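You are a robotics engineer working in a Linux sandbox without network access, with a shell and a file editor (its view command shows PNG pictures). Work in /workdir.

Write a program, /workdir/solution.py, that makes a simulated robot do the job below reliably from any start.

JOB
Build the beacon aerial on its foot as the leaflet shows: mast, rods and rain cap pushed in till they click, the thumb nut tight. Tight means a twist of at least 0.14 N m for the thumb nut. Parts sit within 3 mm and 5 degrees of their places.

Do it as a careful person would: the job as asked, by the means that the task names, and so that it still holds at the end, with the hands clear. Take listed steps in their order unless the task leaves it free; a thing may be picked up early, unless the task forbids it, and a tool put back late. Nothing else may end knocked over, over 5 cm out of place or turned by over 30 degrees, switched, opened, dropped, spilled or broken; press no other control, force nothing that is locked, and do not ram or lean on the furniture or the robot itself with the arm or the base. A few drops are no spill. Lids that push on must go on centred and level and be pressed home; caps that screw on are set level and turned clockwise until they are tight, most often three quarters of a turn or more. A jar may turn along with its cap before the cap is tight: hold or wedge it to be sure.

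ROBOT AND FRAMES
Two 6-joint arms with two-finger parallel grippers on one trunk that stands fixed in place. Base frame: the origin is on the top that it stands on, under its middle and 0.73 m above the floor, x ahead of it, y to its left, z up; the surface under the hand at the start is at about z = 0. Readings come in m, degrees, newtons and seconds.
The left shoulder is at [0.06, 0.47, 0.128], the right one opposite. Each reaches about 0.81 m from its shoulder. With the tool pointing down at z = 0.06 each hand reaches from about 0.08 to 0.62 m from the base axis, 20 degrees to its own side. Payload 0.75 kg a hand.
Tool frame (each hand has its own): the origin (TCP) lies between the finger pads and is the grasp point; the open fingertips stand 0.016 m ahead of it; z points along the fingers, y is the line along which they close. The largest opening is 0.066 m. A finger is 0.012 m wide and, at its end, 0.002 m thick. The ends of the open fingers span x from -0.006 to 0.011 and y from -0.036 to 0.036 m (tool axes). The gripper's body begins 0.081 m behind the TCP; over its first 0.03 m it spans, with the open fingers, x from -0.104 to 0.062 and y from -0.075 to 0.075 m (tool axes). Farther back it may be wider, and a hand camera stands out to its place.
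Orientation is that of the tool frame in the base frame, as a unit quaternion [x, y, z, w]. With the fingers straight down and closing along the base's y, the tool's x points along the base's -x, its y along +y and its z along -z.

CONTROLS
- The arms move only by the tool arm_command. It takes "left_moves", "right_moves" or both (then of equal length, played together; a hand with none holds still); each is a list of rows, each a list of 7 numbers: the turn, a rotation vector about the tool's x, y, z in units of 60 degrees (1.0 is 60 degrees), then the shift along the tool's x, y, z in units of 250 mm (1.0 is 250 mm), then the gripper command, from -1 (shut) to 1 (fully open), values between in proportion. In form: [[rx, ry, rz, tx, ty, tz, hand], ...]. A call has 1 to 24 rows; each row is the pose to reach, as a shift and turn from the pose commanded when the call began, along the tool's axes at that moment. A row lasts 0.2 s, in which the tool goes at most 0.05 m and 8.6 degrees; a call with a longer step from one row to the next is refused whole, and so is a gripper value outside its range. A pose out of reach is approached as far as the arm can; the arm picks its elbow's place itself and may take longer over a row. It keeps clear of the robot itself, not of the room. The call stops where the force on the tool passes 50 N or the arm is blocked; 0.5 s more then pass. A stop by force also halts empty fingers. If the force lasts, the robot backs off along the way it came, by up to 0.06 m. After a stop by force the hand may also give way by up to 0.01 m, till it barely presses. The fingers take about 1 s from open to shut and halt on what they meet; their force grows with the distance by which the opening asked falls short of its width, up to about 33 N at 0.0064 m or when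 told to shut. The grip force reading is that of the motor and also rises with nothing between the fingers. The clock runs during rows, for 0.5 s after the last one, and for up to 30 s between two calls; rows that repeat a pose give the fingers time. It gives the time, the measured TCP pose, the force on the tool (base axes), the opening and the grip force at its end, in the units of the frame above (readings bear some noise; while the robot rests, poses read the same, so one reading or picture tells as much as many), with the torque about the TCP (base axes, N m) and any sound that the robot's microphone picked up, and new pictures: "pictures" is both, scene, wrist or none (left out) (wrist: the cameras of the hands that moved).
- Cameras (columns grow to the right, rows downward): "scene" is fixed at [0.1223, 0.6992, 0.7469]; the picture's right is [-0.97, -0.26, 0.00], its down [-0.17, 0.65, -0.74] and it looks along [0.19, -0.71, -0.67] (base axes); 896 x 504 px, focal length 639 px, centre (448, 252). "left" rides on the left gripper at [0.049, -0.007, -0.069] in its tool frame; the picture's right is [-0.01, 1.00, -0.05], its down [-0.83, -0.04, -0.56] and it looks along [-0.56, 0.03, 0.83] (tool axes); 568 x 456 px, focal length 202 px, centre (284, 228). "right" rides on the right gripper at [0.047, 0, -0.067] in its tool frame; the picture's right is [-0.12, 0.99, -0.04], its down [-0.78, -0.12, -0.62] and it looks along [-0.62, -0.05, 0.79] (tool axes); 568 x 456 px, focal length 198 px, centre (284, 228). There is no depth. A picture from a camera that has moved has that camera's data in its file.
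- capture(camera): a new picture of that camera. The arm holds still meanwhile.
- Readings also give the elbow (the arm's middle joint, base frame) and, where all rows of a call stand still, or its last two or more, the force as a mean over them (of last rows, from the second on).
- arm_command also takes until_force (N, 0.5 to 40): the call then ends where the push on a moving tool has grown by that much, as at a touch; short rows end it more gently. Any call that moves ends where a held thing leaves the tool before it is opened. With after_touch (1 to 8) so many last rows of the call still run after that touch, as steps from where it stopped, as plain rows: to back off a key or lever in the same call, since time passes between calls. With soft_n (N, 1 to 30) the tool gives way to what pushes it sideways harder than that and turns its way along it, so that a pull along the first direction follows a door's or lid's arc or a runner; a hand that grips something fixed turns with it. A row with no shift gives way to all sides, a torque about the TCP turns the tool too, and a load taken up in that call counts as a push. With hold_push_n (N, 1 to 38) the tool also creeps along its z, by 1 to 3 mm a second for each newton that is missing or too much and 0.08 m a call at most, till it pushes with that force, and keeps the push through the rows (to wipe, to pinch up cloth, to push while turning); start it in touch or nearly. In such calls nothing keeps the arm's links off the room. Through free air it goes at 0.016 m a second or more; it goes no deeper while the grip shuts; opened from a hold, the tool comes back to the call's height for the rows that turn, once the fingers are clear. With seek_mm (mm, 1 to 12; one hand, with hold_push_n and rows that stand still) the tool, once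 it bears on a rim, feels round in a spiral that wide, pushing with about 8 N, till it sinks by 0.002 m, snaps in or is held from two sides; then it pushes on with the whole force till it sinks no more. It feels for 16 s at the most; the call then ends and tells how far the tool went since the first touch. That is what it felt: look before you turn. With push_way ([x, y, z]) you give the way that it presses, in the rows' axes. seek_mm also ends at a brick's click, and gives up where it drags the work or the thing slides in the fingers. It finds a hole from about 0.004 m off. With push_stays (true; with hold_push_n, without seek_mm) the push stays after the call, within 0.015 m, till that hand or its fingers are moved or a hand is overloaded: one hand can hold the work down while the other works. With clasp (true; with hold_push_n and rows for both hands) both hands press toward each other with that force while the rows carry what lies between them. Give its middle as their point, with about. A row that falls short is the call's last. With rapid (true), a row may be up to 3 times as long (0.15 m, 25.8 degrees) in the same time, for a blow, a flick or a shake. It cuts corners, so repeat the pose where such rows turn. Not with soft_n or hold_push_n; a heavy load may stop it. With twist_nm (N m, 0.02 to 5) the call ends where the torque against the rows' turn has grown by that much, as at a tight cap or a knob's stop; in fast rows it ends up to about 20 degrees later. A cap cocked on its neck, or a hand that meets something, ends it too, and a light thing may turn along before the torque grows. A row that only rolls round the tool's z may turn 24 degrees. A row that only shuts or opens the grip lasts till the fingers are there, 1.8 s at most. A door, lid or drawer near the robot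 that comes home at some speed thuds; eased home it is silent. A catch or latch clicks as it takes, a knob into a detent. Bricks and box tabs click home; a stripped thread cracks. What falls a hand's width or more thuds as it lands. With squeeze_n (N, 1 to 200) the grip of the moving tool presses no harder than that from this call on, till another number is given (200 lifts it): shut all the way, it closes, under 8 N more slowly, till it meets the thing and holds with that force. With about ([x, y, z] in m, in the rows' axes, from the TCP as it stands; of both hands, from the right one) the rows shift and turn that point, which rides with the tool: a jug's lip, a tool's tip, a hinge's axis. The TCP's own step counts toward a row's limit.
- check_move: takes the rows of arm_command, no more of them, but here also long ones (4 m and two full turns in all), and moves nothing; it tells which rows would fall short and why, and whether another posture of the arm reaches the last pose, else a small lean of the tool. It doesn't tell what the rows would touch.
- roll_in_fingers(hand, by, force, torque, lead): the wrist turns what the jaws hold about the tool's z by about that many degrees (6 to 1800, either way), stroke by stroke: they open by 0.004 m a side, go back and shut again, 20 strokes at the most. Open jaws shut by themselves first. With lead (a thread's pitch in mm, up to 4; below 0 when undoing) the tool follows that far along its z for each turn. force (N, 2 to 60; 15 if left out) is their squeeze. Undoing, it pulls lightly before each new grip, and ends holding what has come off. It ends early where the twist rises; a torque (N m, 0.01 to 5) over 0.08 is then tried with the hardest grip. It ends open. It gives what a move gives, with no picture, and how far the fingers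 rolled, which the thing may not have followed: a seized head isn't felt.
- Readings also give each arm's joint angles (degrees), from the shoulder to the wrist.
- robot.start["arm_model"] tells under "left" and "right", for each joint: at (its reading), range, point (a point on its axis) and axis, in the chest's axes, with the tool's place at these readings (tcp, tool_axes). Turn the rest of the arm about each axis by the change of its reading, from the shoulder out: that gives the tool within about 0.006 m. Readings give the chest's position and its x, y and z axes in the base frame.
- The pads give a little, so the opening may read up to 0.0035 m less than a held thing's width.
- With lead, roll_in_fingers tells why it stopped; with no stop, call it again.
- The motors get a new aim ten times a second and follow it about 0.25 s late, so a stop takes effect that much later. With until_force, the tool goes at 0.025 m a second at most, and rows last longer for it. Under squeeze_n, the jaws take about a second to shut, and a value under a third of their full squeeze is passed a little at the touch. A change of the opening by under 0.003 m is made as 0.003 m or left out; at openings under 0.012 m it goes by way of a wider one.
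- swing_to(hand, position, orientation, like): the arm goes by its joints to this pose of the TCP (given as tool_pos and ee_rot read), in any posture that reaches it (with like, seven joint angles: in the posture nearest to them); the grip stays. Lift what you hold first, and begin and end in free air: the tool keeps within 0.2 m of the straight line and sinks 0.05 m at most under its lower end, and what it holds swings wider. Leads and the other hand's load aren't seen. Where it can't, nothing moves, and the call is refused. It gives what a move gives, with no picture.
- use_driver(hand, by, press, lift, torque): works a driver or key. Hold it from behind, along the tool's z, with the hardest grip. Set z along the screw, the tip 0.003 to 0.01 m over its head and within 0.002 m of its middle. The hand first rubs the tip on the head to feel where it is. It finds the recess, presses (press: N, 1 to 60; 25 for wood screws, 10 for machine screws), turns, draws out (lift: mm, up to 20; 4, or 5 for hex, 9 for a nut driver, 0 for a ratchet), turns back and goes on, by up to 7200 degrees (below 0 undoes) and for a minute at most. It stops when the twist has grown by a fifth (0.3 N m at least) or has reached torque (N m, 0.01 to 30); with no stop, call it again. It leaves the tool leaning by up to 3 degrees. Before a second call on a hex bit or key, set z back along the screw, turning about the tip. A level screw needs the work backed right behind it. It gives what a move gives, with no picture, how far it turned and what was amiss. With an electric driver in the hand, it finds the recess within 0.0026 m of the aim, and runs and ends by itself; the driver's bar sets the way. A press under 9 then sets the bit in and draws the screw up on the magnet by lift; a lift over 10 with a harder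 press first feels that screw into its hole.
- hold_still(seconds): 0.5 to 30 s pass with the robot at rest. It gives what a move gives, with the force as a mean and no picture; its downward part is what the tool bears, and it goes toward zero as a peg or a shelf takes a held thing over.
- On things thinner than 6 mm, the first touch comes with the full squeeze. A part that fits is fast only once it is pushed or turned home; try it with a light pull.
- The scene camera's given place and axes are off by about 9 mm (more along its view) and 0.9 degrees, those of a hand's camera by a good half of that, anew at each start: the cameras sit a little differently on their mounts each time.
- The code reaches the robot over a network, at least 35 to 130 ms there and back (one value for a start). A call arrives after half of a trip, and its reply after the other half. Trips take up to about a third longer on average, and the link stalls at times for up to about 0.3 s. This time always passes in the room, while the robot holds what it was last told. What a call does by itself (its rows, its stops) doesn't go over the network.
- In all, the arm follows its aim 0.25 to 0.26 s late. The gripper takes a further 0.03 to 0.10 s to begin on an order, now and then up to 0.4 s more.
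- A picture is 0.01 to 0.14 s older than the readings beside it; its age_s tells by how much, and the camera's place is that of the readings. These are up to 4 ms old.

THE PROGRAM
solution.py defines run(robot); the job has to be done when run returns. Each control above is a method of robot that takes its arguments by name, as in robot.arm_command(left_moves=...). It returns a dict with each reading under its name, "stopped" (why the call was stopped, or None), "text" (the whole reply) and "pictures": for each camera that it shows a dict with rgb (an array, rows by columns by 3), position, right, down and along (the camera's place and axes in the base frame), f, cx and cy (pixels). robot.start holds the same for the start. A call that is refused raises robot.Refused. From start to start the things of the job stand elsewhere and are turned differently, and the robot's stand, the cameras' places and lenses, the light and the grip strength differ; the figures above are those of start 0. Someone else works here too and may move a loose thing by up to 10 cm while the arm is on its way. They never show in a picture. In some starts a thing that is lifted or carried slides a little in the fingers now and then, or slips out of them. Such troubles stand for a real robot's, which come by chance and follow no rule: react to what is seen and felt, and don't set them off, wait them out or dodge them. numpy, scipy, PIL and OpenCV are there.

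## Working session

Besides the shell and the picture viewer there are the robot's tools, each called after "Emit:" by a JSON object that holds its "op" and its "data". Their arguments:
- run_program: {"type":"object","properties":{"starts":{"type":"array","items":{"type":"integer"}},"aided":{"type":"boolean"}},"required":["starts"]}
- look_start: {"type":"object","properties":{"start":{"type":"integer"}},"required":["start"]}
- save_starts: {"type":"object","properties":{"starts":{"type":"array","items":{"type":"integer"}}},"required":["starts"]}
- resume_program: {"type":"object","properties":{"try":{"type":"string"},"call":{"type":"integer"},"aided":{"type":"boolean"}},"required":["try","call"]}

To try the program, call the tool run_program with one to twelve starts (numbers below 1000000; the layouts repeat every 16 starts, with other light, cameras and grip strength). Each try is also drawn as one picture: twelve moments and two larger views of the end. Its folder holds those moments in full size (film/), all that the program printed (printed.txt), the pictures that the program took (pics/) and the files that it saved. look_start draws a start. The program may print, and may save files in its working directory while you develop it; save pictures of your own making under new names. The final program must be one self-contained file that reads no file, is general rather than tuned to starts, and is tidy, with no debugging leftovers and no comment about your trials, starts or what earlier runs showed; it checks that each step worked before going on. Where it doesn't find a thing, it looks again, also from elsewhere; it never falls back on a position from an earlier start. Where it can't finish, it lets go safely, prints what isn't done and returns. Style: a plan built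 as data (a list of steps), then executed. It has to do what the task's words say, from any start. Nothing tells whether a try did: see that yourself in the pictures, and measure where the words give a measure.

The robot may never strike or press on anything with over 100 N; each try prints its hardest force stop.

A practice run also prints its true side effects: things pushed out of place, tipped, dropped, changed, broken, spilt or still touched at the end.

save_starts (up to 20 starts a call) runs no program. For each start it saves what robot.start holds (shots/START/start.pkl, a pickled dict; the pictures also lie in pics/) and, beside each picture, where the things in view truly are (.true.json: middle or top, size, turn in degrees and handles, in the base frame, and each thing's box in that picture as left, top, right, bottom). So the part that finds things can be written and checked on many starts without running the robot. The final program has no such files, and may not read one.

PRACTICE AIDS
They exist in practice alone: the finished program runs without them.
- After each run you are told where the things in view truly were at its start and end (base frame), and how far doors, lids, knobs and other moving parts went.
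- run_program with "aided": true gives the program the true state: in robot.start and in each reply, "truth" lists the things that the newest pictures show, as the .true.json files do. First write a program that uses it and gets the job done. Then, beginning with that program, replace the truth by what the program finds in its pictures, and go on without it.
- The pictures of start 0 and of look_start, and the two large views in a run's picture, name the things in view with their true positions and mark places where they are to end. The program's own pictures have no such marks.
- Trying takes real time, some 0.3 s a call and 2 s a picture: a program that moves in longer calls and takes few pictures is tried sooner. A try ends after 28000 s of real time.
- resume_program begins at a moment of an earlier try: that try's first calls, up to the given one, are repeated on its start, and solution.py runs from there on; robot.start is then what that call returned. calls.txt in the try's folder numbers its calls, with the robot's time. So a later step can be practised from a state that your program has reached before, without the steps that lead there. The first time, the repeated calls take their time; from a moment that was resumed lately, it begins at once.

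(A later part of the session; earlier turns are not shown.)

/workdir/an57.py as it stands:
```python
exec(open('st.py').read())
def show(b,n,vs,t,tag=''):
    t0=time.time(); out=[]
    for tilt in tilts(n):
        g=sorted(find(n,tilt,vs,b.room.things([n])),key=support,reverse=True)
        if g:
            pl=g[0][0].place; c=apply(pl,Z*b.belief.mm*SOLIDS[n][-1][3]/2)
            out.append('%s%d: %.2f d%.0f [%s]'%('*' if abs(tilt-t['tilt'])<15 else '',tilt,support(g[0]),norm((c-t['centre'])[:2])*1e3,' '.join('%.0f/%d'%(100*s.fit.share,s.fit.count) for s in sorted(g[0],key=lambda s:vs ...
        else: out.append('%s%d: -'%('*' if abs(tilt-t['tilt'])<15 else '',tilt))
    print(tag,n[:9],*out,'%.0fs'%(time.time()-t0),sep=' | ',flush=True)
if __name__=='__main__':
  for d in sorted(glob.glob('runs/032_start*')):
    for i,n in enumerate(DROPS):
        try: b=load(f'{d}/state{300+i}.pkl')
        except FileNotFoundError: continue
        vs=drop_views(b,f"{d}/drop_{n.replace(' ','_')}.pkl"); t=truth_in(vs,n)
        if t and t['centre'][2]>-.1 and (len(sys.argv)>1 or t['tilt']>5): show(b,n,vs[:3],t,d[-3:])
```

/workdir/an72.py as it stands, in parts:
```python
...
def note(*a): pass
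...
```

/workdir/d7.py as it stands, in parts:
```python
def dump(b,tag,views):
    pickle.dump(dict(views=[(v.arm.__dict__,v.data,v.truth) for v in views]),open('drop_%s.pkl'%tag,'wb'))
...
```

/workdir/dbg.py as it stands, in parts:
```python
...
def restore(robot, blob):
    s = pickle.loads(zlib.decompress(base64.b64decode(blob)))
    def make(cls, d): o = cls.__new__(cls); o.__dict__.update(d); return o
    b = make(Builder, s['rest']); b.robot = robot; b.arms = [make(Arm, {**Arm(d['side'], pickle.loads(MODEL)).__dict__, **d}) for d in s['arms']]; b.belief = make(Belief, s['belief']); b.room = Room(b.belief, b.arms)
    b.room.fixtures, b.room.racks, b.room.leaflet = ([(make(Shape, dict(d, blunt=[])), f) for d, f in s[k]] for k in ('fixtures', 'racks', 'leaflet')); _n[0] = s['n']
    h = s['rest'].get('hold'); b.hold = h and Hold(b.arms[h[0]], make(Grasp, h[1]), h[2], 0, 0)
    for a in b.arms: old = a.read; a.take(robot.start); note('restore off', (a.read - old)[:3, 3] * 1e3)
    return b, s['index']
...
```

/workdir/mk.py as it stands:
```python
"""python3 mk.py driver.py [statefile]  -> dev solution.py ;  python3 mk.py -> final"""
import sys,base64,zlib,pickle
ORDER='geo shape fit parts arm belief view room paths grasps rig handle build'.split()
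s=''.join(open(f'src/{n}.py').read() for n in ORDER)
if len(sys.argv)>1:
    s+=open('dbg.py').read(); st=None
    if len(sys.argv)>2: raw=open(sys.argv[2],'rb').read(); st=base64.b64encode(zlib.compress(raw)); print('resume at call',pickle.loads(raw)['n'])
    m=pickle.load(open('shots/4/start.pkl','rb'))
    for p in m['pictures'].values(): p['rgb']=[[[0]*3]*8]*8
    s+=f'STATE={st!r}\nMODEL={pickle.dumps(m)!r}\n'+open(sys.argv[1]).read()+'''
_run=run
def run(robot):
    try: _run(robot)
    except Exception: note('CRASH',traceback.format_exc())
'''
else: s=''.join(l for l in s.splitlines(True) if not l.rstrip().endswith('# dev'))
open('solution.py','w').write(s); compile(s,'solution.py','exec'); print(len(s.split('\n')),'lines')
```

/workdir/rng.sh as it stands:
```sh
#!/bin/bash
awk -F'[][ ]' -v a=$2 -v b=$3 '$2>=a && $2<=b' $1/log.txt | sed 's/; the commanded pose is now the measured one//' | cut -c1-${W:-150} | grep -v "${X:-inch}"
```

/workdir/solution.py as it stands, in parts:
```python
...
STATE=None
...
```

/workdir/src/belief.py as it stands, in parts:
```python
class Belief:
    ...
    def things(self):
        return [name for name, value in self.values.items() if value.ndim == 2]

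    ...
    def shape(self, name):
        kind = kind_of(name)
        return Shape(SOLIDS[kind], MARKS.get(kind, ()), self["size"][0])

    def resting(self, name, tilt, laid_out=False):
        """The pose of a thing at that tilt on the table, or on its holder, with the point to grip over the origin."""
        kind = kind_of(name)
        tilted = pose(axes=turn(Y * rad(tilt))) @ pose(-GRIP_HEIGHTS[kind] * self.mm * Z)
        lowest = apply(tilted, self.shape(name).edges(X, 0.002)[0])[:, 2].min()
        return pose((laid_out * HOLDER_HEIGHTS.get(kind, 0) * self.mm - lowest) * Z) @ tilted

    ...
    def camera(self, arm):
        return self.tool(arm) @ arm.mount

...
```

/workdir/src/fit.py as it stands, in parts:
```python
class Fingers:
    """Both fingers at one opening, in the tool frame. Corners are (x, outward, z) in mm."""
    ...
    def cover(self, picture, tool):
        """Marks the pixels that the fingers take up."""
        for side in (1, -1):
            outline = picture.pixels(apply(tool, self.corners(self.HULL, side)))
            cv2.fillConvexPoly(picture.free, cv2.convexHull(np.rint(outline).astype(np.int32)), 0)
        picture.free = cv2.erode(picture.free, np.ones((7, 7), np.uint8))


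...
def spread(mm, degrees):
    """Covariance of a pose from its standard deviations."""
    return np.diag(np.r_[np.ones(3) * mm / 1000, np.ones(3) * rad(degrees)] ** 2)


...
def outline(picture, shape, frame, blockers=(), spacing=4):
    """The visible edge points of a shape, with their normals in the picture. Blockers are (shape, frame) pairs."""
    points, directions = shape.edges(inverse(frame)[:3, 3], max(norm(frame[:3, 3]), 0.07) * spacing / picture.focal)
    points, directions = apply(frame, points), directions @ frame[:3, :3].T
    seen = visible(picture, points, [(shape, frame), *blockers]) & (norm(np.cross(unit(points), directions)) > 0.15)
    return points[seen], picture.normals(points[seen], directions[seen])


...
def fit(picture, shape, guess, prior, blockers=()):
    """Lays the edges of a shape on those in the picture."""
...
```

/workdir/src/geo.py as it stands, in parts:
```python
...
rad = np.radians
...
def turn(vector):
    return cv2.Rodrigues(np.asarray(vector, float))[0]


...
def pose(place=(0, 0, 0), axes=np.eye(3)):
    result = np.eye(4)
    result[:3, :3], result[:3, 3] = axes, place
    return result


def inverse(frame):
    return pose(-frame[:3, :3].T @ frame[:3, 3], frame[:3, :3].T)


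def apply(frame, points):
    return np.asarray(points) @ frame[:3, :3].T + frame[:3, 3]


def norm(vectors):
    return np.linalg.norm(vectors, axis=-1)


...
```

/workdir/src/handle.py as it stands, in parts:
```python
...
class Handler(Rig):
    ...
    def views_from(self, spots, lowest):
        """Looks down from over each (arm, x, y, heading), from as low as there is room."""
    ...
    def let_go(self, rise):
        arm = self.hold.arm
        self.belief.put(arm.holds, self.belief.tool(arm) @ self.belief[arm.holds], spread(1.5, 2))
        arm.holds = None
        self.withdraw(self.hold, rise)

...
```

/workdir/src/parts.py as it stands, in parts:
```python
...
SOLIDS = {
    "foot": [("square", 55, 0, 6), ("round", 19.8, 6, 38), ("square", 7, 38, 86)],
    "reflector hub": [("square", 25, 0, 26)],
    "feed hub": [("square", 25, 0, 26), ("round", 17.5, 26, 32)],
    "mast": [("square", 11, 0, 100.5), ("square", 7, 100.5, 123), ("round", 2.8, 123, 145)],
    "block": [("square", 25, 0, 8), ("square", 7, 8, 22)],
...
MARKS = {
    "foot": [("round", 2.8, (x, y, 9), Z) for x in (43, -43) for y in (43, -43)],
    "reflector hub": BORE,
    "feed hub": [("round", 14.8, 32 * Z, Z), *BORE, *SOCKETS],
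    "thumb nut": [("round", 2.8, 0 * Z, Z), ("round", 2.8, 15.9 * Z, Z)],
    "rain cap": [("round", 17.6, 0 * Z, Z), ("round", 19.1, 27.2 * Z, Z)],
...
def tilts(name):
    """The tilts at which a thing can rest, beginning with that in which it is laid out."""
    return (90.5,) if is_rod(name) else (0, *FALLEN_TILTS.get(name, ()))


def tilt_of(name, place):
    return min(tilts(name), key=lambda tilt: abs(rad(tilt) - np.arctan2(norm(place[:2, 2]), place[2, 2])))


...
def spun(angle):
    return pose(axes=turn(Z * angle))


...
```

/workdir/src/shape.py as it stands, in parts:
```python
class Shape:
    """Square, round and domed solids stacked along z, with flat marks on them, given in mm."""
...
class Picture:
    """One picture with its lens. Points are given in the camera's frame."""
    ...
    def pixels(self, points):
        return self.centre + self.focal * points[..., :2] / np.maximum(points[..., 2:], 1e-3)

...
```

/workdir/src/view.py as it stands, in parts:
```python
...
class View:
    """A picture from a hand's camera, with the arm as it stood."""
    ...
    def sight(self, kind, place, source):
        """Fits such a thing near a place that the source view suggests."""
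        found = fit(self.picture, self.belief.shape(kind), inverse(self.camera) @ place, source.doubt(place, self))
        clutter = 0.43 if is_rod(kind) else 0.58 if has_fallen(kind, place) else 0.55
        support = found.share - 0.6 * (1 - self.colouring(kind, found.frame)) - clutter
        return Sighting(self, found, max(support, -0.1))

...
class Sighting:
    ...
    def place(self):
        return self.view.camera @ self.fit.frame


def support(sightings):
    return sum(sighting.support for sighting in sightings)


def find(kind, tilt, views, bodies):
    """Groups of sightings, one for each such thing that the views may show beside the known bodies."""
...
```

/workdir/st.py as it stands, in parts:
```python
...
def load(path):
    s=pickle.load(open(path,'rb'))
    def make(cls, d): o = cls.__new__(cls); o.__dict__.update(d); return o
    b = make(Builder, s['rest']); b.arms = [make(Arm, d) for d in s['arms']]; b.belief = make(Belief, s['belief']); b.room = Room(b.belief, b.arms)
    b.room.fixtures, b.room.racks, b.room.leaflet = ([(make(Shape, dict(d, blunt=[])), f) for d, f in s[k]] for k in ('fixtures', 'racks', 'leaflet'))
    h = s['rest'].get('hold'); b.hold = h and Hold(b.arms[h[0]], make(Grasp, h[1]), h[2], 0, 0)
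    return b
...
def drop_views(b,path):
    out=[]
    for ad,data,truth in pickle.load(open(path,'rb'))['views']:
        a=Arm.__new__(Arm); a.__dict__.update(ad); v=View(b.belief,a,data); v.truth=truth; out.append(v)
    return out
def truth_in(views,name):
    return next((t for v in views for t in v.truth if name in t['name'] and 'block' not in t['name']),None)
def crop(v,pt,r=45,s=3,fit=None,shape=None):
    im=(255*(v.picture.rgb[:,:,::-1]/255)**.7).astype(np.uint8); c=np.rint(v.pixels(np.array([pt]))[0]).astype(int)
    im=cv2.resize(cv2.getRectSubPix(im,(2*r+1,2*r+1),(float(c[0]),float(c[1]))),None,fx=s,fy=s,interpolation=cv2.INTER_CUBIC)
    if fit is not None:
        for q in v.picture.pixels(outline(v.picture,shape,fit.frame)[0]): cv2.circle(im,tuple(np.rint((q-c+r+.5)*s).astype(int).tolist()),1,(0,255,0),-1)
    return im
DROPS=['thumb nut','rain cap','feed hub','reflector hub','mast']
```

```bash
cd /workdir && cat dbg.py | head -80; cat > an80.py <<'E'
__name__='x'; exec(open('an57.py').read())
def nutsets():
    for f in sorted(glob.glob('runs/03[23]_start*/drop_*nut.pkl')):
        d,nm=f.rsplit('/',1); i=nm[5:8] if nm[5]=='4' else '300'
        b=load(f'{d}/state{i}.pkl'); vs=drop_views(b,f); t=truth_in(vs,'thumb nut')
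        if t and t['centre'][2]>-.1: yield d[-12:]+' '+i,b,vs,t
if len(sys.argv)>1:
  rows=[]
  for tag,b,vs,t in nutsets():
    print(t['tilt'],len(vs),end=' '); show(b,'thumb nut',vs[:3],t,tag)
    rows.append(np.hstack([crop(v,np.array(t['centre']),40,3) for v in vs[:3]]))
  while len(rows)%2: rows.append(rows[0]*0)
  cv2.imwrite('v/a.png',np.vstack([np.hstack(rows[i:i+2]) for i in range(0,len(rows),2)]))
E
rm -f v/a.png; python3 an80.py 1
```

```text
# ---- development hooks
import pickle, base64, zlib, traceback
np.set_printoptions(precision=1, suppress=True, linewidth=200)
_log = open('log.txt', 'w'); _n = [0]; _t = [0]; _views = []; _truth = [[]]
def note(*a): print('[%d %.0fs]' % (_n[0], _t[0]), *a, file=_log, flush=True)
_take = Rig.take
def _take2(self, reply):
    _n[0] += 1; _t[0] = reply['time_s']
    if reply.get('pictures'): _truth[0] = reply.get('truth', [])
    extra = [l for l in reply['text'].split('\n') if l.strip() and not l.startswith(('time_s', 'left_', 'right_', 'chest', 'stops so far')) and 'icture' not in l and 'joints allow' not in l]
    if extra: note('TEXT', extra)
    return _take(self, reply)
Rig.take = _take2
_last = [None]
def report(b, tag, step):
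    d = b.offset(step); note(tag, step.part, d[:3, 3] * 1e3, np.degrees(turn_vector(d @ nearest_spin(step.part, d, np.eye(4)))))
def truth_of(name): return [(t['yaw'], t['foot_top_z'][0]) for t in _truth[0] if t['name'] == name]
_track = Rig.track
def _track2(self, view, name, *a, **k):
    ok = _track(self, view, name, *a, **k); shape, guess, f, bl = _last[0]; d = twist(inverse(guess) @ f.frame); p = view.picture
    note('  track', name, 'ok' if ok else 'NO', '%.2f/%d' % (f.share, f.count), d[:3] * 1e3, np.degrees(d[3:]), 's %.3f' % self.belief['size'][0])
    if not hasattr(view, 'im'):
        view.im = cv2.resize((255 * (p.rgb[:, :, ::-1] / 255) ** .7).astype(np.uint8), None, fx=2, fy=2, interpolation=cv2.INTER_CUBIC)
        view.rec = dict(data=view.data, mount=view.arm.mount, width=view.arm.width, holds=view.arm.holds, side=view.arm.side, fits={}, truth=_truth[0])
    for q in p.pixels(outline(p, shape, f.frame, bl)[0]): cv2.circle(view.im, tuple(np.rint(q * 2 + .5).astype(int).tolist()), 1, (0, 255, 0) if ok else (0, 0, 255), -1)
    view.rec['fits'][name] = dict(frame=f.frame, guess=guess, share=f.share, size=f.size, blockers=[(s.solids, fr) for s, fr in bl]); view.rec['camera'] = view.camera
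    cv2.imwrite('o%04d.jpg' % view.n, view.im); pickle.dump(view.rec, open('v%04d.pkl' % view.n, 'wb'))
    return ok
Rig.track = _track2
_vinit = View.__init__
def _vinit2(self, belief, arm, data): _vinit(self, belief, arm, data); self.data = data; self.n = _n[0]
View.__init__ = _vinit2
def checkpoint(b, index):
    plain = lambda bodies: [(s.__dict__, f) for s, f in bodies]
    rest = {k: v for k, v in b.__dict__.items() if k not in ('robot', 'arms', 'belief', 'room', 'views', 'hold')}
    rest['hold'] = b.hold and (b.arms.index(b.hold.arm), b.hold.grasp.__dict__, b.hold.spin)
    pickle.dump(dict(n=_n[0], index=index, arms=[a.__dict__ for a in b.arms], belief=b.belief.__dict__, fixtures=plain(b.room.fixtures), racks=plain(b.room.racks), leaflet=plain(b.room.leaflet), rest=rest), open('state%d.pkl' % index, 'wb'))
    note('CHECKPOINT', index)
def restore(robot, blob):
    s = pickle.loads(zlib.decompress(base64.b64decode(blob)))
    def make(cls, d): o = cls.__new__(cls); o.__dict__.update(d); return o
    b = make(Builder, s['rest']); b.robot = robot; b.arms = [make(Arm, {**Arm(d['side'], pickle.loads(MODEL)).__dict__, **d}) for d in s['arms']]; b.belief = make(Belief, s['belief']); b.room = Room(b.belief, b.arms)
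    b.room.fixtures, b.room.racks, b.room.leaflet = ([(make(Shape, dict(d, blunt=[])), f) for d, f in s[k]] for k in ('fixtures', 'racks', 'leaflet')); _n[0] = s['n']
    h = s['rest'].get('hold'); b.hold = h and Hold(b.arms[h[0]], make(Grasp, h[1]), h[2], 0, 0)
    for a in b.arms: old = a.read; a.take(robot.start); note('restore off', (a.read - old)[:3, 3] * 1e3)
    return b, s['index']
_play = Rig.play; _moves = []
def _play2(self, arm, poses, **k):
    try: return _play(self, arm, poses, **k)
    finally:
        _moves.append(dict(n=_n[0], side=arm.side, cmd=arm.solve(poses[-1]), q=arm.solve(arm.read), angles=arm.angles, force=arm.force, rows=len(poses), holds=arm.holds, read=arm.read))
        if len(_moves) % 20 == 0 or len(_moves) < 90: pickle.dump(_moves, open('moves.pkl', 'wb'))
Rig.play = _play2
180 4 032_start102 300 | thumb nut | 0: 0.97 d3 [81/17 100/20 81/17] | 52: 0.79 d6 [87/27 82/23 84/26] | 90: 0.43 d275 [77/23 77/20 64/21] | *180: 0.21 d3 [68/26 62/21 65/24] | 3s
51 2 032_start105 300 | thumb nut | 0: - | *52: - | 90: - | 180: - | 2s
90 3 033_start100 403 | thumb nut | 0: - | 52: - | *90: 0.31 d2 [74/43 65/53 66/56] | 180: - | 3s
0 3 033_start100 405 | thumb nut | *0: 1.28 d1 [100/42 100/44 93/41] | 52: - | 90: - | 180: 0.06 d0 [59/44 61/47 59/47] | 3s
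51 3 033_start102 403 | thumb nut | 0: 0.13 d5 [55/23 59/24 64/27] | *52: 0.82 d3 [83/52 84/51 90/54] | 90: 0.03 d140 [49/22 62/31 66/42] | 180: - | 3s
0 3 033_start102 404 | thumb nut | *0: 1.28 d4 [100/41 100/42 93/38] | 52: -0.13 d5 [60/32 53/29 40/24] | 90: - | 180: 0.11 d4 [60/44 61/42 64/43] | 3s
90 2 033_start103 403 | thumb nut | 0: - | 52: - | *90: 0.31 d4 [80/66 68/61] | 180: - | 2s
0 1 033_start103 404 | thumb nut | *0: 0.38 d5 [93/56] | 52: - | 90: - | 180: 0.03 d5 [61/49] | 1s
51 3 033_start112 403 | thumb nut | 0: 0.27 d2 [65/33 69/38 58/28] | *52: 0.92 d2 [95/60 97/63 84/58] | 90: - | 180: - | 3s
0 3 033_start112 404 | thumb nut | *0: 1.35 d4 [100/46 100/46 100/46] | 52: - | 90: 0.06 d162 [64/30] | 180: 0.11 d4 [62/45 61/44 62/48] | 3sTraceback (most recent call last):
  File "/workdir/an80.py", line 13, in <module>
    cv2.imwrite('v/a.png',np.vstack([np.hstack(rows[i:i+2]) for i in range(0,len(rows),2)]))
                          ~~~~~~~~~^^^^^^^^^^^^^^^^^^^^^^^^^^^^^^^^^^^^^^^^^^^^^^^^^^^^^^^^
    return _nx.concatenate(arrs, 0, dtype=dtype, casting=casting)
           ~~~~~~~~~~~~~~~^^^^^^^^^^^^^^^^^^^^^^^^^^^^^^^^^^^^^^^
ValueError: all the input array dimensions except for the concatenation axis must match exactly, but along dimension 1, the array at index 0 has size 1215 and the array at index 1 has size 1458
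```

```bash
cd /workdir && cat > an81.py <<'E'
sys=__import__('sys'); sys.argv=sys.argv[:1]; exec(open('an80.py').read())
rows=[]
for tag,b,vs,t in nutsets():
    if t['tilt'] in (0,180):
        r=[crop(v,np.array(t['centre']),24,5) for v in vs[:3]]
        while len(r)<3: r.append(r[0]*0)
        rows.append(np.hstack(r)); print(tag,t)
def vload(p):
    r=pickle.load(open(p,'rb')); return r
r=[]
for n in (444,446,448):
    q=vload('runs/042_start70/v%04d.pkl'%n); pic=Picture(q['data']); c=pic.pixels(apply(q['fits']['thumb nut']['frame'],np.array([[0,0,.01]])))[0]
    im=(255*(pic.rgb[:,:,::-1]/255)**.7).astype(np.uint8)
    r.append(cv2.resize(cv2.getRectSubPix(im,(99,99),(float(c[0]),float(c[1]))),(245,245),interpolation=cv2.INTER_CUBIC))
rows.append(np.hstack(r))
while len(rows)%2: rows.append(rows[0]*0)
cv2.imwrite('v/a.png',np.vstack([np.hstack(rows[i:i+2]) for i in range(0,len(rows),2)]))
E
rm -f v/a.png; python3 an81.py
```

```text
032_start102 300 {'name': 'thumb nut', 'centre': [0.054, -0.033, 0.0], 'size': [0.025, 0.025, 0.015], 'yaw': 165.0, 'tilt': 180, 'foot_top_z': [-0.008, 0.008]}
033_start100 405 {'name': 'thumb nut', 'centre': [0.204, 0.013, 0.002], 'size': [0.025, 0.025, 0.015], 'yaw': 79.0, 'tilt': 0, 'foot_top_z': [-0.006, 0.009]}
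033_start102 404 {'name': 'thumb nut', 'centre': [0.196, -0.1, 0.0], 'size': [0.025, 0.025, 0.015], 'yaw': 112.0, 'tilt': 0, 'foot_top_z': [-0.008, 0.008]}
033_start103 404 {'name': 'thumb nut', 'centre': [0.446, 0.051, 0.007], 'size': [0.024, 0.024, 0.015], 'yaw': 19.0, 'tilt': 0, 'foot_top_z': [0.0, 0.015]}
033_start112 404 {'name': 'thumb nut', 'centre': [0.473, -0.151, 0.007], 'size': [0.026, 0.026, 0.016], 'yaw': -50.0, 'tilt': 0, 'foot_top_z': [0.0, 0.015]}
```

View /workdir/v/a.png

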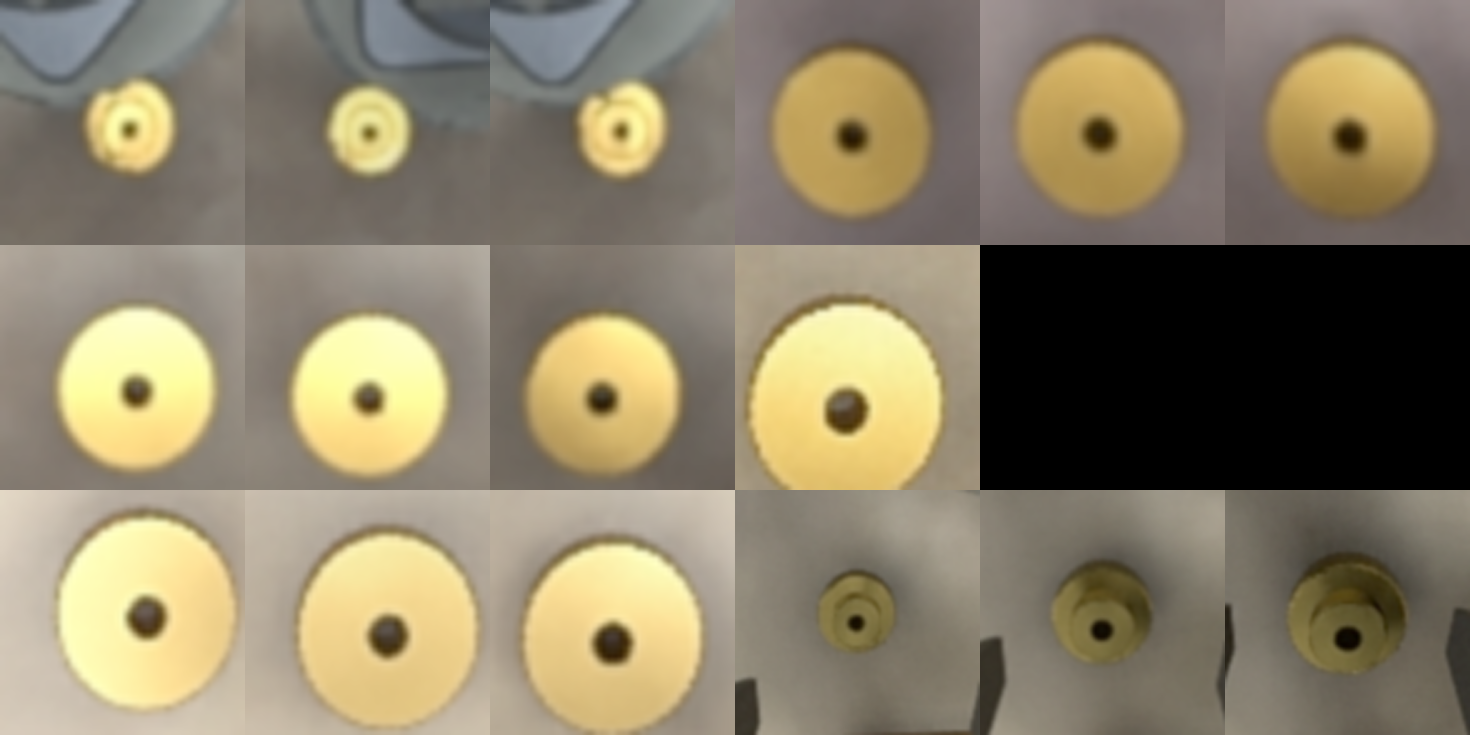

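```bash
cd /workdir && cat rp.py; ls runs/042_start70/pics | sed -n '1,3p;200,260p' | tr '\n' ' '; ./rng.sh runs/042_start70 428 460; cat src/shape.py | sed -n 75,153p
```

```text
# offline replay of the pictures of a final-build run
exec(open('st.py').read())
import json
from mont import mont
_last=[None]
def pic(run,n,side):
    d=json.load(open(f'{run}/pics/{n:03d}_{side}.json')); d['rgb']=cv2.imread(f'{run}/pics/{n:03d}_{side}.png')[:,:,::-1].copy(); return d
class Replay(Builder):
    def __init__(self,run):
        self.run=run; k=run.split('start')[-1]
        class R: start=pickle.load(open(f'shots/{k}/start.pkl','rb'))
        self.stated={a:inverse(Arm(a,R.start).read)@Picture(R.start['pictures'][a]).stated for a in ('left','right')}
        super().__init__(R)
        self.list=sorted((int(f.split('/')[-1].split('_')[0]),f.split('_')[-1][:-4]) for f in glob.glob(run+'/pics/*.png') if 'scene' not in f and '/000_' not in f); self.i=0
    def seek(self,n): self.i=[m for m,_ in self.list].index(n)
    def next(self,width=0.066):
        n,side=self.list[self.i]; self.i+=1; d=pic(self.run,n,side); a=self.arms[side=='right']
        a.read=Picture(d).stated@inverse(self.stated[side]); a.angles=a.solve(a.read); a.width=width; self.belief.moved(a)
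        v=View(self.belief,a,d); v.n=n; return v
    def views_from(self,spots,lowest):
        vs=[self.next() for _ in spots]; print('views',[v.n for v in vs]); return vs
def note(*a): print(*a)
000_left.json 000_left.png 000_right.json 142_right.png 145_right.json 145_right.png 148_right.json 148_right.png 168_right.json 168_right.png 173_left.json 173_left.png 175_left.json 175_left.png 177_left.json 177_left.png 182_left.json 182_left.png 184_left.json 184_left.png 188_left.json 188_left.png 192_left.json 192_left.png 210_left.json 210_left.png 212_left.json 212_left.png 215_left.json 215_left.png 217_left.json 217_left.png 221_left.json 221_left.png 223_left.json 223_left.png 227_left.json 227_left.png 229_left.json 229_left.png 245_left.json 245_left.png 247_left.json 247_left.png 249_left.json 249_left.png 251_left.json 251_left.png 256_left.json 256_left.png 259_left.json 259_left.png 262_left.json 262_left.png 264_left.json 264_left.png 280_left.json 280_left.png 286_right.json 286_right.png 288_right.json 288_right.png 290_right.json 290_right.png [429 668s]   track thumb nut ok 0.85/45 [-2.3  0.   3.1] [-0.4  3.5 -0. ] s 0.960
[431 672s] TEXT ['heard: thud']
[431 672s] DRAGTEST slip thumb nut 7 36 [190.3 -47.7 254.1]
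[431 672s] TROUBLE made slip
[431 672s] CHECKPOINT 631
[442 694s] LOCATED thumb nut 0 [257.1  72.8 -10.5] 1.15 1
[442 694s] PLAN thumb nut right -2.1 None
[442 694s] route right 11 spare -16
[444 703s]   leap thumb nut 1
[444 703s]   track thumb nut ok 0.88/45 [ 2.2  1.4 -7.5] [-1.7  1.  -0. ] s 0.960
[446 705s]   track thumb nut ok 0.73/48 [ 0.7  0.2 -4.2] [-0.3  0.1 -0. ] s 0.960
[448 708s]   track thumb nut ok 0.75/59 [ 0.   0.5 -1.8] [ 0.6 -0.3 -0. ] s 0.960
[454 716s] grip thumb nut 23.5 of 25.0
[456 718s]   track thumb nut ok 0.72/39 [-0.8  0.3 -0.6] [-0.4 -0.1  0. ] s 0.960
[456 718s] route right 25 spare -11
[459 727s]   track thumb nut ok 0.70/37 [-0.  -0.1 -0.5] [-0.4  0.3  0. ] s 0.960
[459 727s]   track feed hub ok 0.88/140 [1.3 0.8 0.6] [-0.1  0.6 -0. ] s 0.960
    """The outline of a dome: that of a ball, squashed."""
    stretch = np.array([1, 1, half / (high - low)])
    eye = (eye - low * Z) * stretch
    near = half ** 2 / (eye @ eye)
    points, directions = loop("round", half * np.sqrt(abs(1 - near)), near * eye, unit(eye), step)
    above = points[:, 2] > 0
    return points[above] / stretch + low * Z, unit(directions[above] / stretch)


def slant_of(normals):
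    return np.rint(np.arctan2(normals[..., 1], normals[..., 0]) * SLANTS / np.pi).astype(int) % SLANTS


def edge_gaps(rgb, shown):
    """For each slant, how far each pixel is from an edge of about that slant, in quarters of a pixel."""
    slopes = [cv2.Sobel(24 * np.sqrt(rgb + 40), -1, *order, scale=1 / 8) for order in ((1, 0), (0, 1))]
    xx, xy, yy = (np.einsum("ijk,ijk->ij", slopes[i], slopes[j]) / 3 for i, j in ((0, 0), (0, 1), (1, 1)))
    strength, angle = np.sqrt(xx + yy), np.arctan2(2 * xy, xx - yy) / 2
    edges = cv2.Canny(*(np.int16(100 * strength * part(angle)) for part in (np.cos, np.sin)), 250, 400, L2gradient=True)
    edges = (edges > 0) & shown & (strength > 0.35 * cv2.dilate(strength, np.ones((5, 5))))
    others = (~edges | (np.abs(np.sin(angle - slant)) > 0.36) for slant in np.float32(np.arange(SLANTS) * np.pi / SLANTS))
    return np.array([cv2.convertScaleAbs(cv2.distanceTransform(np.uint8(each), cv2.DIST_L2, 3), alpha=4) for each in others])


def nearness(gaps, width):
    """1 on an edge, a half at width pixels from it."""
    return 1 / (1 + (gaps / np.float32(4 * width)) ** 2)


class Picture:
    """One picture with its lens. Points are given in the camera's frame."""

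    def __init__(self, data):
        self.rgb = cv2.GaussianBlur(np.asarray(data["rgb"], np.float32), (0, 0), 0.6)
        self.focal, self.centre = data["f"], np.array([data["cx"], data["cy"]]) - 0.5
        self.size = np.array(self.rgb.shape[1::-1])
        axes = Rotation.from_matrix(np.column_stack([data["right"], data["down"], data["along"]]))
        self.stated = pose(data["position"], axes.as_matrix())
        self.free = np.ones(self.rgb.shape[:2], np.uint8)

    def pixels(self, points):
        return self.centre + self.focal * points[..., :2] / np.maximum(points[..., 2:], 1e-3)

    def normals(self, points, directions):
        along = unit(self.pixels(points + 1e-4 * directions) - self.pixels(points))
        return along[:, ::-1] * [1, -1]

    def shows(self, pixels):
        inside = ((pixels > 3) & (pixels < self.size - 4)).all(-1)
        spot = np.clip(np.rint(pixels), 0, self.size - 1).astype(int)
        return inside & (self.free[spot[..., 1], spot[..., 0]] > 0)

    def colours(self, pixels):
        grid = np.asarray(pixels, np.float32)
        found = cv2.remap(self.rgb, grid.reshape(len(grid), -1, 2), None, cv2.INTER_LINEAR,
                          borderMode=cv2.BORDER_REPLICATE)
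        return found.reshape(grid.shape[:-1] + (3,))

    @cached_property
    def edge_gaps(self):
        return edge_gaps(self.rgb, self.free > 0)

    def nearness(self, pixels, slants, width):
        """How well each pixel lies on an edge of its slant."""
        spot = np.clip(pixels + 0.5, 0, self.size - 1).astype(int)
        return nearness(self.edge_gaps[slants, spot[..., 1], spot[..., 0]], width)

    def crossings(self, pixels, normals, reach):
        """Offsets and strengths of the colour steps along each normal."""
        offsets = np.arange(-reach - 1, reach + 1.25, 0.5)
        grid = pixels[:, None] + offsets[:, None] * normals[:, None]
        aside = (normals[:, ::-1] * [1, -1])[:, None]
        profile = sum(self.colours(grid + k * aside) for k in (-1.2, -0.4, 0.4, 1.2)) / 4
        slope = norm(profile[:, 2:] - profile[:, :-2]) / np.sqrt(3)
        before, here, after = slope[:, :-2], slope[:, 1:-1], slope[:, 2:]
        strength = here * np.sqrt(140 / (40 + profile[:, 2:-2].mean(2)))
        peak = (here >= before) & (here > after) & (strength > 0.35 * cv2.dilate(strength, np.ones((1, 11), np.uint8)))
        shift = 0.25 * (after - before) / np.maximum(2 * here - before - after, 1e-6)
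        return offsets[2:-2] + np.where(peak, shift, 0), np.where(peak, strength, 0)
```

```bash
cd /workdir && cat > an82.py <<'E'
exec(open('st.py').read()); import json
run='runs/042_start70'; b=load(run+'/state631.pkl'); mv={m['n']:m for m in pickle.load(open(run+'/moves.pkl','rb'))}
def view(b,run,mv,n):
    f=glob.glob(f'{run}/pics/{n:03d}_*.png')[0]; side=f.split('_')[-1][:-4]; d=json.load(open(f[:-3]+'json')); d['rgb']=cv2.imread(f)[:,:,::-1].copy()
    a=b.arms[side=='right']; a.read=mv[n]['read']; a.angles=mv[n]['angles']; a.width=.066; a.holds=None; return View(b.belief,a,d)
if __name__=='__main__':
  ns=[n for n in range(432,449) if glob.glob(f'{run}/pics/{n:03d}_*.png')]; print(ns)
  vs=[view(b,run,mv,n) for n in ns]; rows=[]
  for tilt in (0,180):
    pl=pose((.257,.073,0))@b.belief.resting('thumb nut',tilt); r=[]
    for v in vs:
        s=v.sight('thumb nut',pl,vs[0]); print(tilt,'%.2f/%d'%(s.fit.share,s.fit.count),s.place[:3,3]*1e3,'%.2f'%s.support); r.append(crop(v,pl[:3,3],30,4,s.fit,b.belief.shape('thumb nut')))
    rows.append(np.hstack(r))
  rows.append(np.hstack([crop(v,pl[:3,3],30,4) for v in vs]))
  cv2.imwrite('v/a.png',np.vstack(rows))
E
rm -f v/a.png; python3 an82.py
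```

```text
[]Traceback (most recent call last):
  File "/workdir/an82.py", line 13, in <module>
    rows.append(np.hstack(r))
                ~~~~~~~~~^^^
    return _nx.concatenate(arrs, 1, dtype=dtype, casting=casting)
           ~~~~~~~~~~~~~~~^^^^^^^^^^^^^^^^^^^^^^^^^^^^^^^^^^^^^^^
ValueError: need at least one array to concatenate
```

View /workdir/v/a.png

```text
The path /workdir/v/a.png does not exist. Please provide a valid path.
```

```bash
cd /workdir && cat > an82.py <<'E'
exec(open('st.py').read())
rows=[[],[]]
for n in (444,446,448,456,459):
    q=pickle.load(open('runs/042_start70/v%04d.pkl'%n,'rb')); pic=Picture(q['data']); Fingers(q['width']).cover(pic,inverse(q['mount'])); f=q['fits']['thumb nut']; sh=Shape(SOLIDS['thumb nut'],MARKS['thumb nut'],f['size'])
    for k,g in enumerate((f['frame'],f['frame']@pose(.0233*f['size']*Z,turn(Y*np.pi)))):
        r=fit(pic,sh,g,spread(3,1)); c=pic.pixels(apply(r.frame,np.array([[0,0,.01]])))[0]; c=np.rint(c)
        im=(255*(pic.rgb[:,:,::-1]/255)**.7).astype(np.uint8); im=cv2.resize(cv2.getRectSubPix(im,(71,71),(float(c[0]),float(c[1]))),None,fx=4,fy=4,interpolation=cv2.INTER_CUBIC)
        for p in pic.pixels(outline(pic,sh,r.frame)[0]): cv2.circle(im,tuple(np.rint((p-c+35.5)*4).astype(int).tolist()),1,(0,255,0),-1)
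        rows[k].append(im); print(n,k,'%.2f/%d'%(r.share,r.count))
cv2.imwrite('v/a.png',np.vstack([np.hstack(r) for r in rows]))
E
rm -f v/a.png; python3 an82.py; grep -h "track thumb nut ok" runs/03[4-7]_*/log.txt | awk '{print $7}' | cut -d/ -f1 | sort | uniq -c | tr '\n' ' ' | tr -s ' '
```

```text
444 0 0.86/44
444 1 0.90/82
446 0 0.77/51
446 1 0.83/102
448 0 0.69/54
448 1 0.83/126
456 0 0.72/39
456 1 0.79/103
459 0 0.72/38
459 1 0.78/102
 1 0.69 2 0.71 1 0.72 1 0.73 1 0.74 2 0.75 7 0.76 7 0.77 4 0.78 4 0.79 5 0.80 14 0.81 5 0.82 9 0.83 13 0.84 20 0.85 18 0.86 15 0.87 19 0.88 15 0.89 23 0.90 17 0.91 18 0.92 16 0.93 14 0.94 7 0.95 7 0.96 7 0.97 9 0.98 1 0.99 4 1.00 
```

View /workdir/v/a.png

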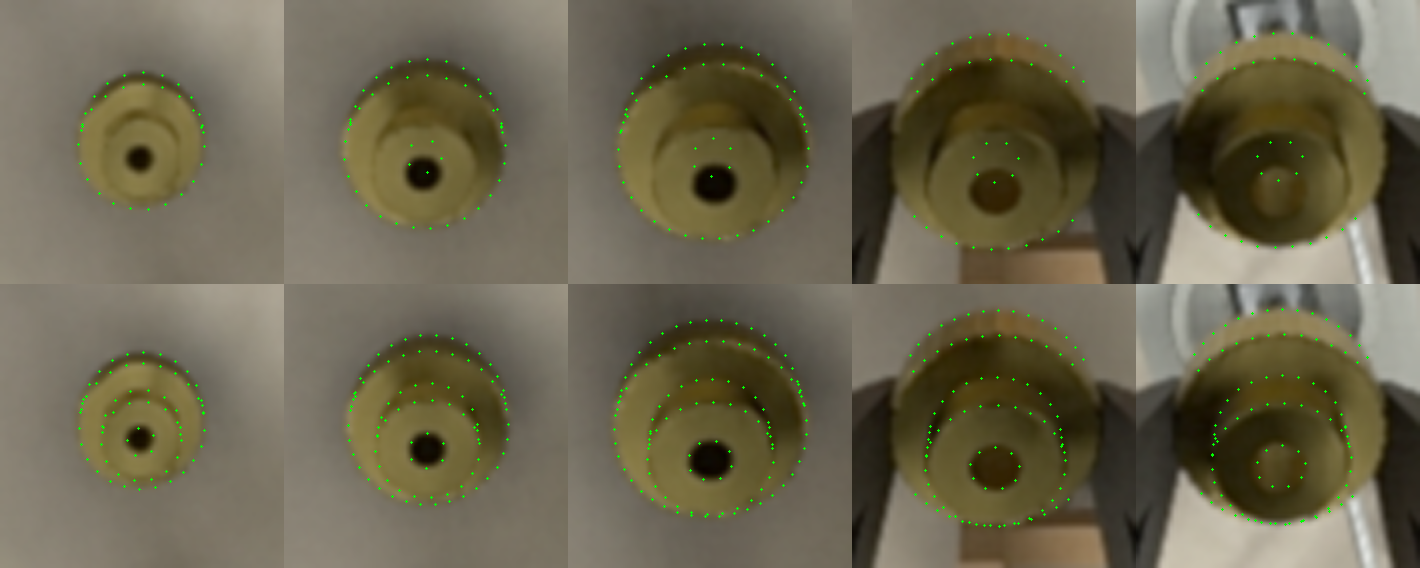

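```bash
cd /workdir && cat > an83.py <<'E'
exec(open('st.py').read())
def sets():
    for f in sorted(glob.glob('runs/03[23]_start*/drop_*.pkl')):
        d,nm=f.rsplit('/',1)
        if nm[5]=='4': i=nm[5:8]; n=nm[9:-4].replace('_',' ')
        else: n=nm[5:-4].replace('_',' '); i=str(300+DROPS.index(n))
        try: b=load(f'{d}/state{i}.pkl')
        except FileNotFoundError: continue
        vs=drop_views(b,f); t=truth_in(vs,n)
        if t and t['centre'][2]>-.1: yield d[-12:]+' '+i,b,n,vs[:3],t
out=[]
for tag,b,n,vs,t in sets():
    rec=[]
    for tilt in tilts(n):
        for g in find(n,tilt,vs,b.room.things([n])):
            c=apply(g[0].place,Z*b.belief.mm*SOLIDS[n][-1][3]/2)
            rec.append((tilt_of(n,g[0].place),norm((c-t['centre'])[:2]),[(s.support,s.fit.count) for s in g]))
    out.append((tag,n,t['tilt'],rec))
pickle.dump(out,open('v/rank.pkl','wb'))
E
time python3 an83.py; cat > an84.py <<'E'
import pickle
for tag,n,tt,rec in pickle.load(open('v/rank.pkl','rb')):
    s=''
    for p in (0,1,2):
        key=lambda r:sum(a*c**p for a,c in r[2])
        good=[key(r) for r in rec if abs(r[0]-tt)<15 and r[1]<.015]; bad=[key(r) for r in rec if not(abs(r[0]-tt)<15 and r[1]<.015)]
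        s+=' %5.2f'%(max(bad+[0])/max(good)) if good and max(good)>0 else '  none'
    print(tag,n[:9],tt,s)
E
python3 an84.py | awk '$NF=="none" || $NF>0.3 || $(NF-2)>0.3'
```

```text
Traceback (most recent call last):
  File "/workdir/an83.py", line 12, in <module>
    for tag,b,n,vs,t in sets():
                        ~~~~^^
  File "/workdir/an83.py", line 6, in sets
    else: n=nm[5:-4].replace('_',' '); i=str(300+DROPS.index(n))
                                                 ~~~~~~~~~~~^^^
ValueError: 'survey' is not in list

real	0m0.415s
user	0m0.517s
sys	0m0.052s
Traceback (most recent call last):
  File "/workdir/an84.py", line 2, in <module>
    for tag,n,tt,rec in pickle.load(open('v/rank.pkl','rb')):
                                    ~~~~^^^^^^^^^^^^^^^^^^^
FileNotFoundError: [Errno 2] No such file or directory: 'v/rank.pkl'
```

```bash
cd /workdir && sed -i "s|        d,nm=f.rsplit('/',1)|        d,nm=f.rsplit('/',1)\n        if 'survey' in nm: continue|" an83.py && time python3 an83.py; python3 an84.py | wc -l; python3 an84.py | awk '$NF=="none" || $NF>0.3 || $(NF-2)>0.3'
```

```text
52
032_start101 304 mast 90   1.28  1.26  1.24
032_start101 303 reflector 0   0.80  1.01  1.28
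032_start102 302 feed hub 0   0.70  0.47  0.31
032_start102 300 thumb nut 180   4.60  3.91  4.07
032_start105 302 feed hub 0   0.50  0.36  0.26
032_start105 304 mast 90   0.63  0.40  0.28
032_start105 303 reflector 0   0.93  1.11  1.24
032_start105 300 thumb nut 51   none  none  none
033_start100 401 mast 90   0.46  0.38  0.32
033_start100 402 mast 0   0.90  0.93  0.96
033_start100 411 feed hub 0   0.70  0.47  0.32
033_start100 413 reflector 0   0.83  0.94  1.06
033_start102 401 mast 90   0.53  0.46  0.39
033_start102 408 feed hub 0   0.70  0.47  0.33
033_start103 401 mast 90   0.43  0.35  0.29
033_start112 401 mast 90   0.43  0.36  0.31
033_start112 410 feed hub 0   0.63  0.43  0.30
033_start112 412 reflector 180   0.86  0.64  0.47
033_start112 413 reflector 0   0.86  1.20  1.63
real	2m12.165s
user	2m16.970s
sys	0m2.344s
```

```bash
cd /workdir && cat > d11.py <<'E'
def run(robot):
    b,i0=restore(robot,STATE); name='thumb nut'
    for a in b.arms:
        if a.holds: b.let_go(0.02)
    near=np.array([.257,.073,0]); arm=b.arms[0]
    for ahead in (0.02,-0.02,-0.05):
        vs=b.views_from([(arm, *(near + apply(spun(rad(h)), ahead * X))[:2], h) for h in (-45, 0, 45)],0.1)
        note('ahead',ahead,[round(v.camera[2,3],2) for v in vs])
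        for tilt in tilts(name):
            for g in find(name,tilt,vs,b.room.things([name]))[:1]: note(tilt,'%.2f'%support(g),g[0].place[:3,3]*1e3,['%.2f/%d'%(s.fit.share,s.fit.count) for s in g])
E
python3 mk.py d11.py runs/042_start70/state631.pkl
```

```text
resume at call 431
2057 lines
```

Emit:
{"op": "resume_program", "data": {"try": "042_start70", "call": 431, "aided": true}}

```text
start 70: the program ran to its end; ended at 724 s after 22 calls; force stops 0; side effects: none; picture: runs/043_start70/film.png
truly, at the start (base frame, m): reflector hub middle [0.36, -0.137, 0.005], turned -26.0 degrees; feed hub middle [0.339, -0.323, 0.008], turned 107.0 degrees; aerial mast middle [0.291, -0.248, 0.07], turned 99.0 degrees; reflector rod middle [0.289, 0.258, 0.015], turned -117.0 degrees; reflector rod middle [0.272, 0.224, 0.015], turned -117.0 degrees; reflector rod middle [0.255, 0.189, 0.015], turned -117.0 degrees; reflector rod middle [0.237, 0.155, 0.015], turned -117.0 degrees; dipole rod middle [0.143, -0.225, 0.015], turned -69.0 degrees; dipole rod middle [0.156, -0.261, 0.015], turned -69.0 degrees; dipole rod middle [0.17, -0.297, 0.015], turned -69.0 degrees; dipole rod middle [0.183, -0.333, 0.015], turned -69.0 degrees; thumb nut middle [0.18, -0.047, 0.0], turned 126.0 degrees; rain cap middle [0.228, 0.036, 0.007], turned 164.0 degrees; reflector rod rack middle [0.273, 0.201, 0.004], turned -117.0 degrees; mast block middle [0.291, -0.248, 0.003], turned -90.0 degrees; leaflet middle [0.588, -0.093, 0.125], turned -107.0 degrees
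truly, at the end (base frame, m):
```

```bash
cd /workdir && cat runs/043_start70/log.txt | cut -c1-150
```

```text
[431 0s] restore off [-0.1  0.   0. ]
[431 0s] restore off [ 0.1  0.2 -0.1]
[441 693s] ahead 0.02 [np.float64(0.23), np.float64(0.24), np.float64(0.22)]
[441 693s] 0 1.12 [258.3  69.9 -16.9] ['1.00/26', '1.00/24', '1.00/27']
[441 693s] 90 0.09 [321.  222.5  11.1] ['0.76/31', '0.59/26', '0.42/14']
[441 693s] 180 0.87 [257.3  70.9   5.1] ['1.00/44', '0.92/33', '0.92/46']
[447 708s] ahead -0.02 [np.float64(0.22), np.float64(0.23), np.float64(0.25)]
[447 708s] 0 1.16 [258.3  70.8 -12.1] ['0.97/31', '0.94/30', '0.90/28']
[447 708s] 52 0.22 [263.7  64.6  -2.1] ['0.84/31', '0.64/23', '0.56/19']
[447 708s] 90 0.03 [193.4  72.6   8.2] ['0.71/40', '0.23/10']
[447 708s] 180 0.97 [258.6  69.3   8. ] ['0.93/56', '0.93/55', '0.84/42']
[453 724s] ahead -0.05 [np.float64(0.22), np.float64(0.23), np.float64(0.3)]
[453 724s] 0 1.12 [258.4  70.5  -9.9] ['0.97/30', '0.93/25', '0.88/28']
[453 724s] 52 0.57 [262.9  74.6   3.1] ['0.81/22', '0.76/25', '0.74/28']
[453 724s] 90 -0.10 [263.1 251.1  20.6] ['0.58/29', '0.45/19']
[453 724s] 180 0.75 [258.3  69.1  10.1] ['0.95/53', '0.86/48', '0.69/31']
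```

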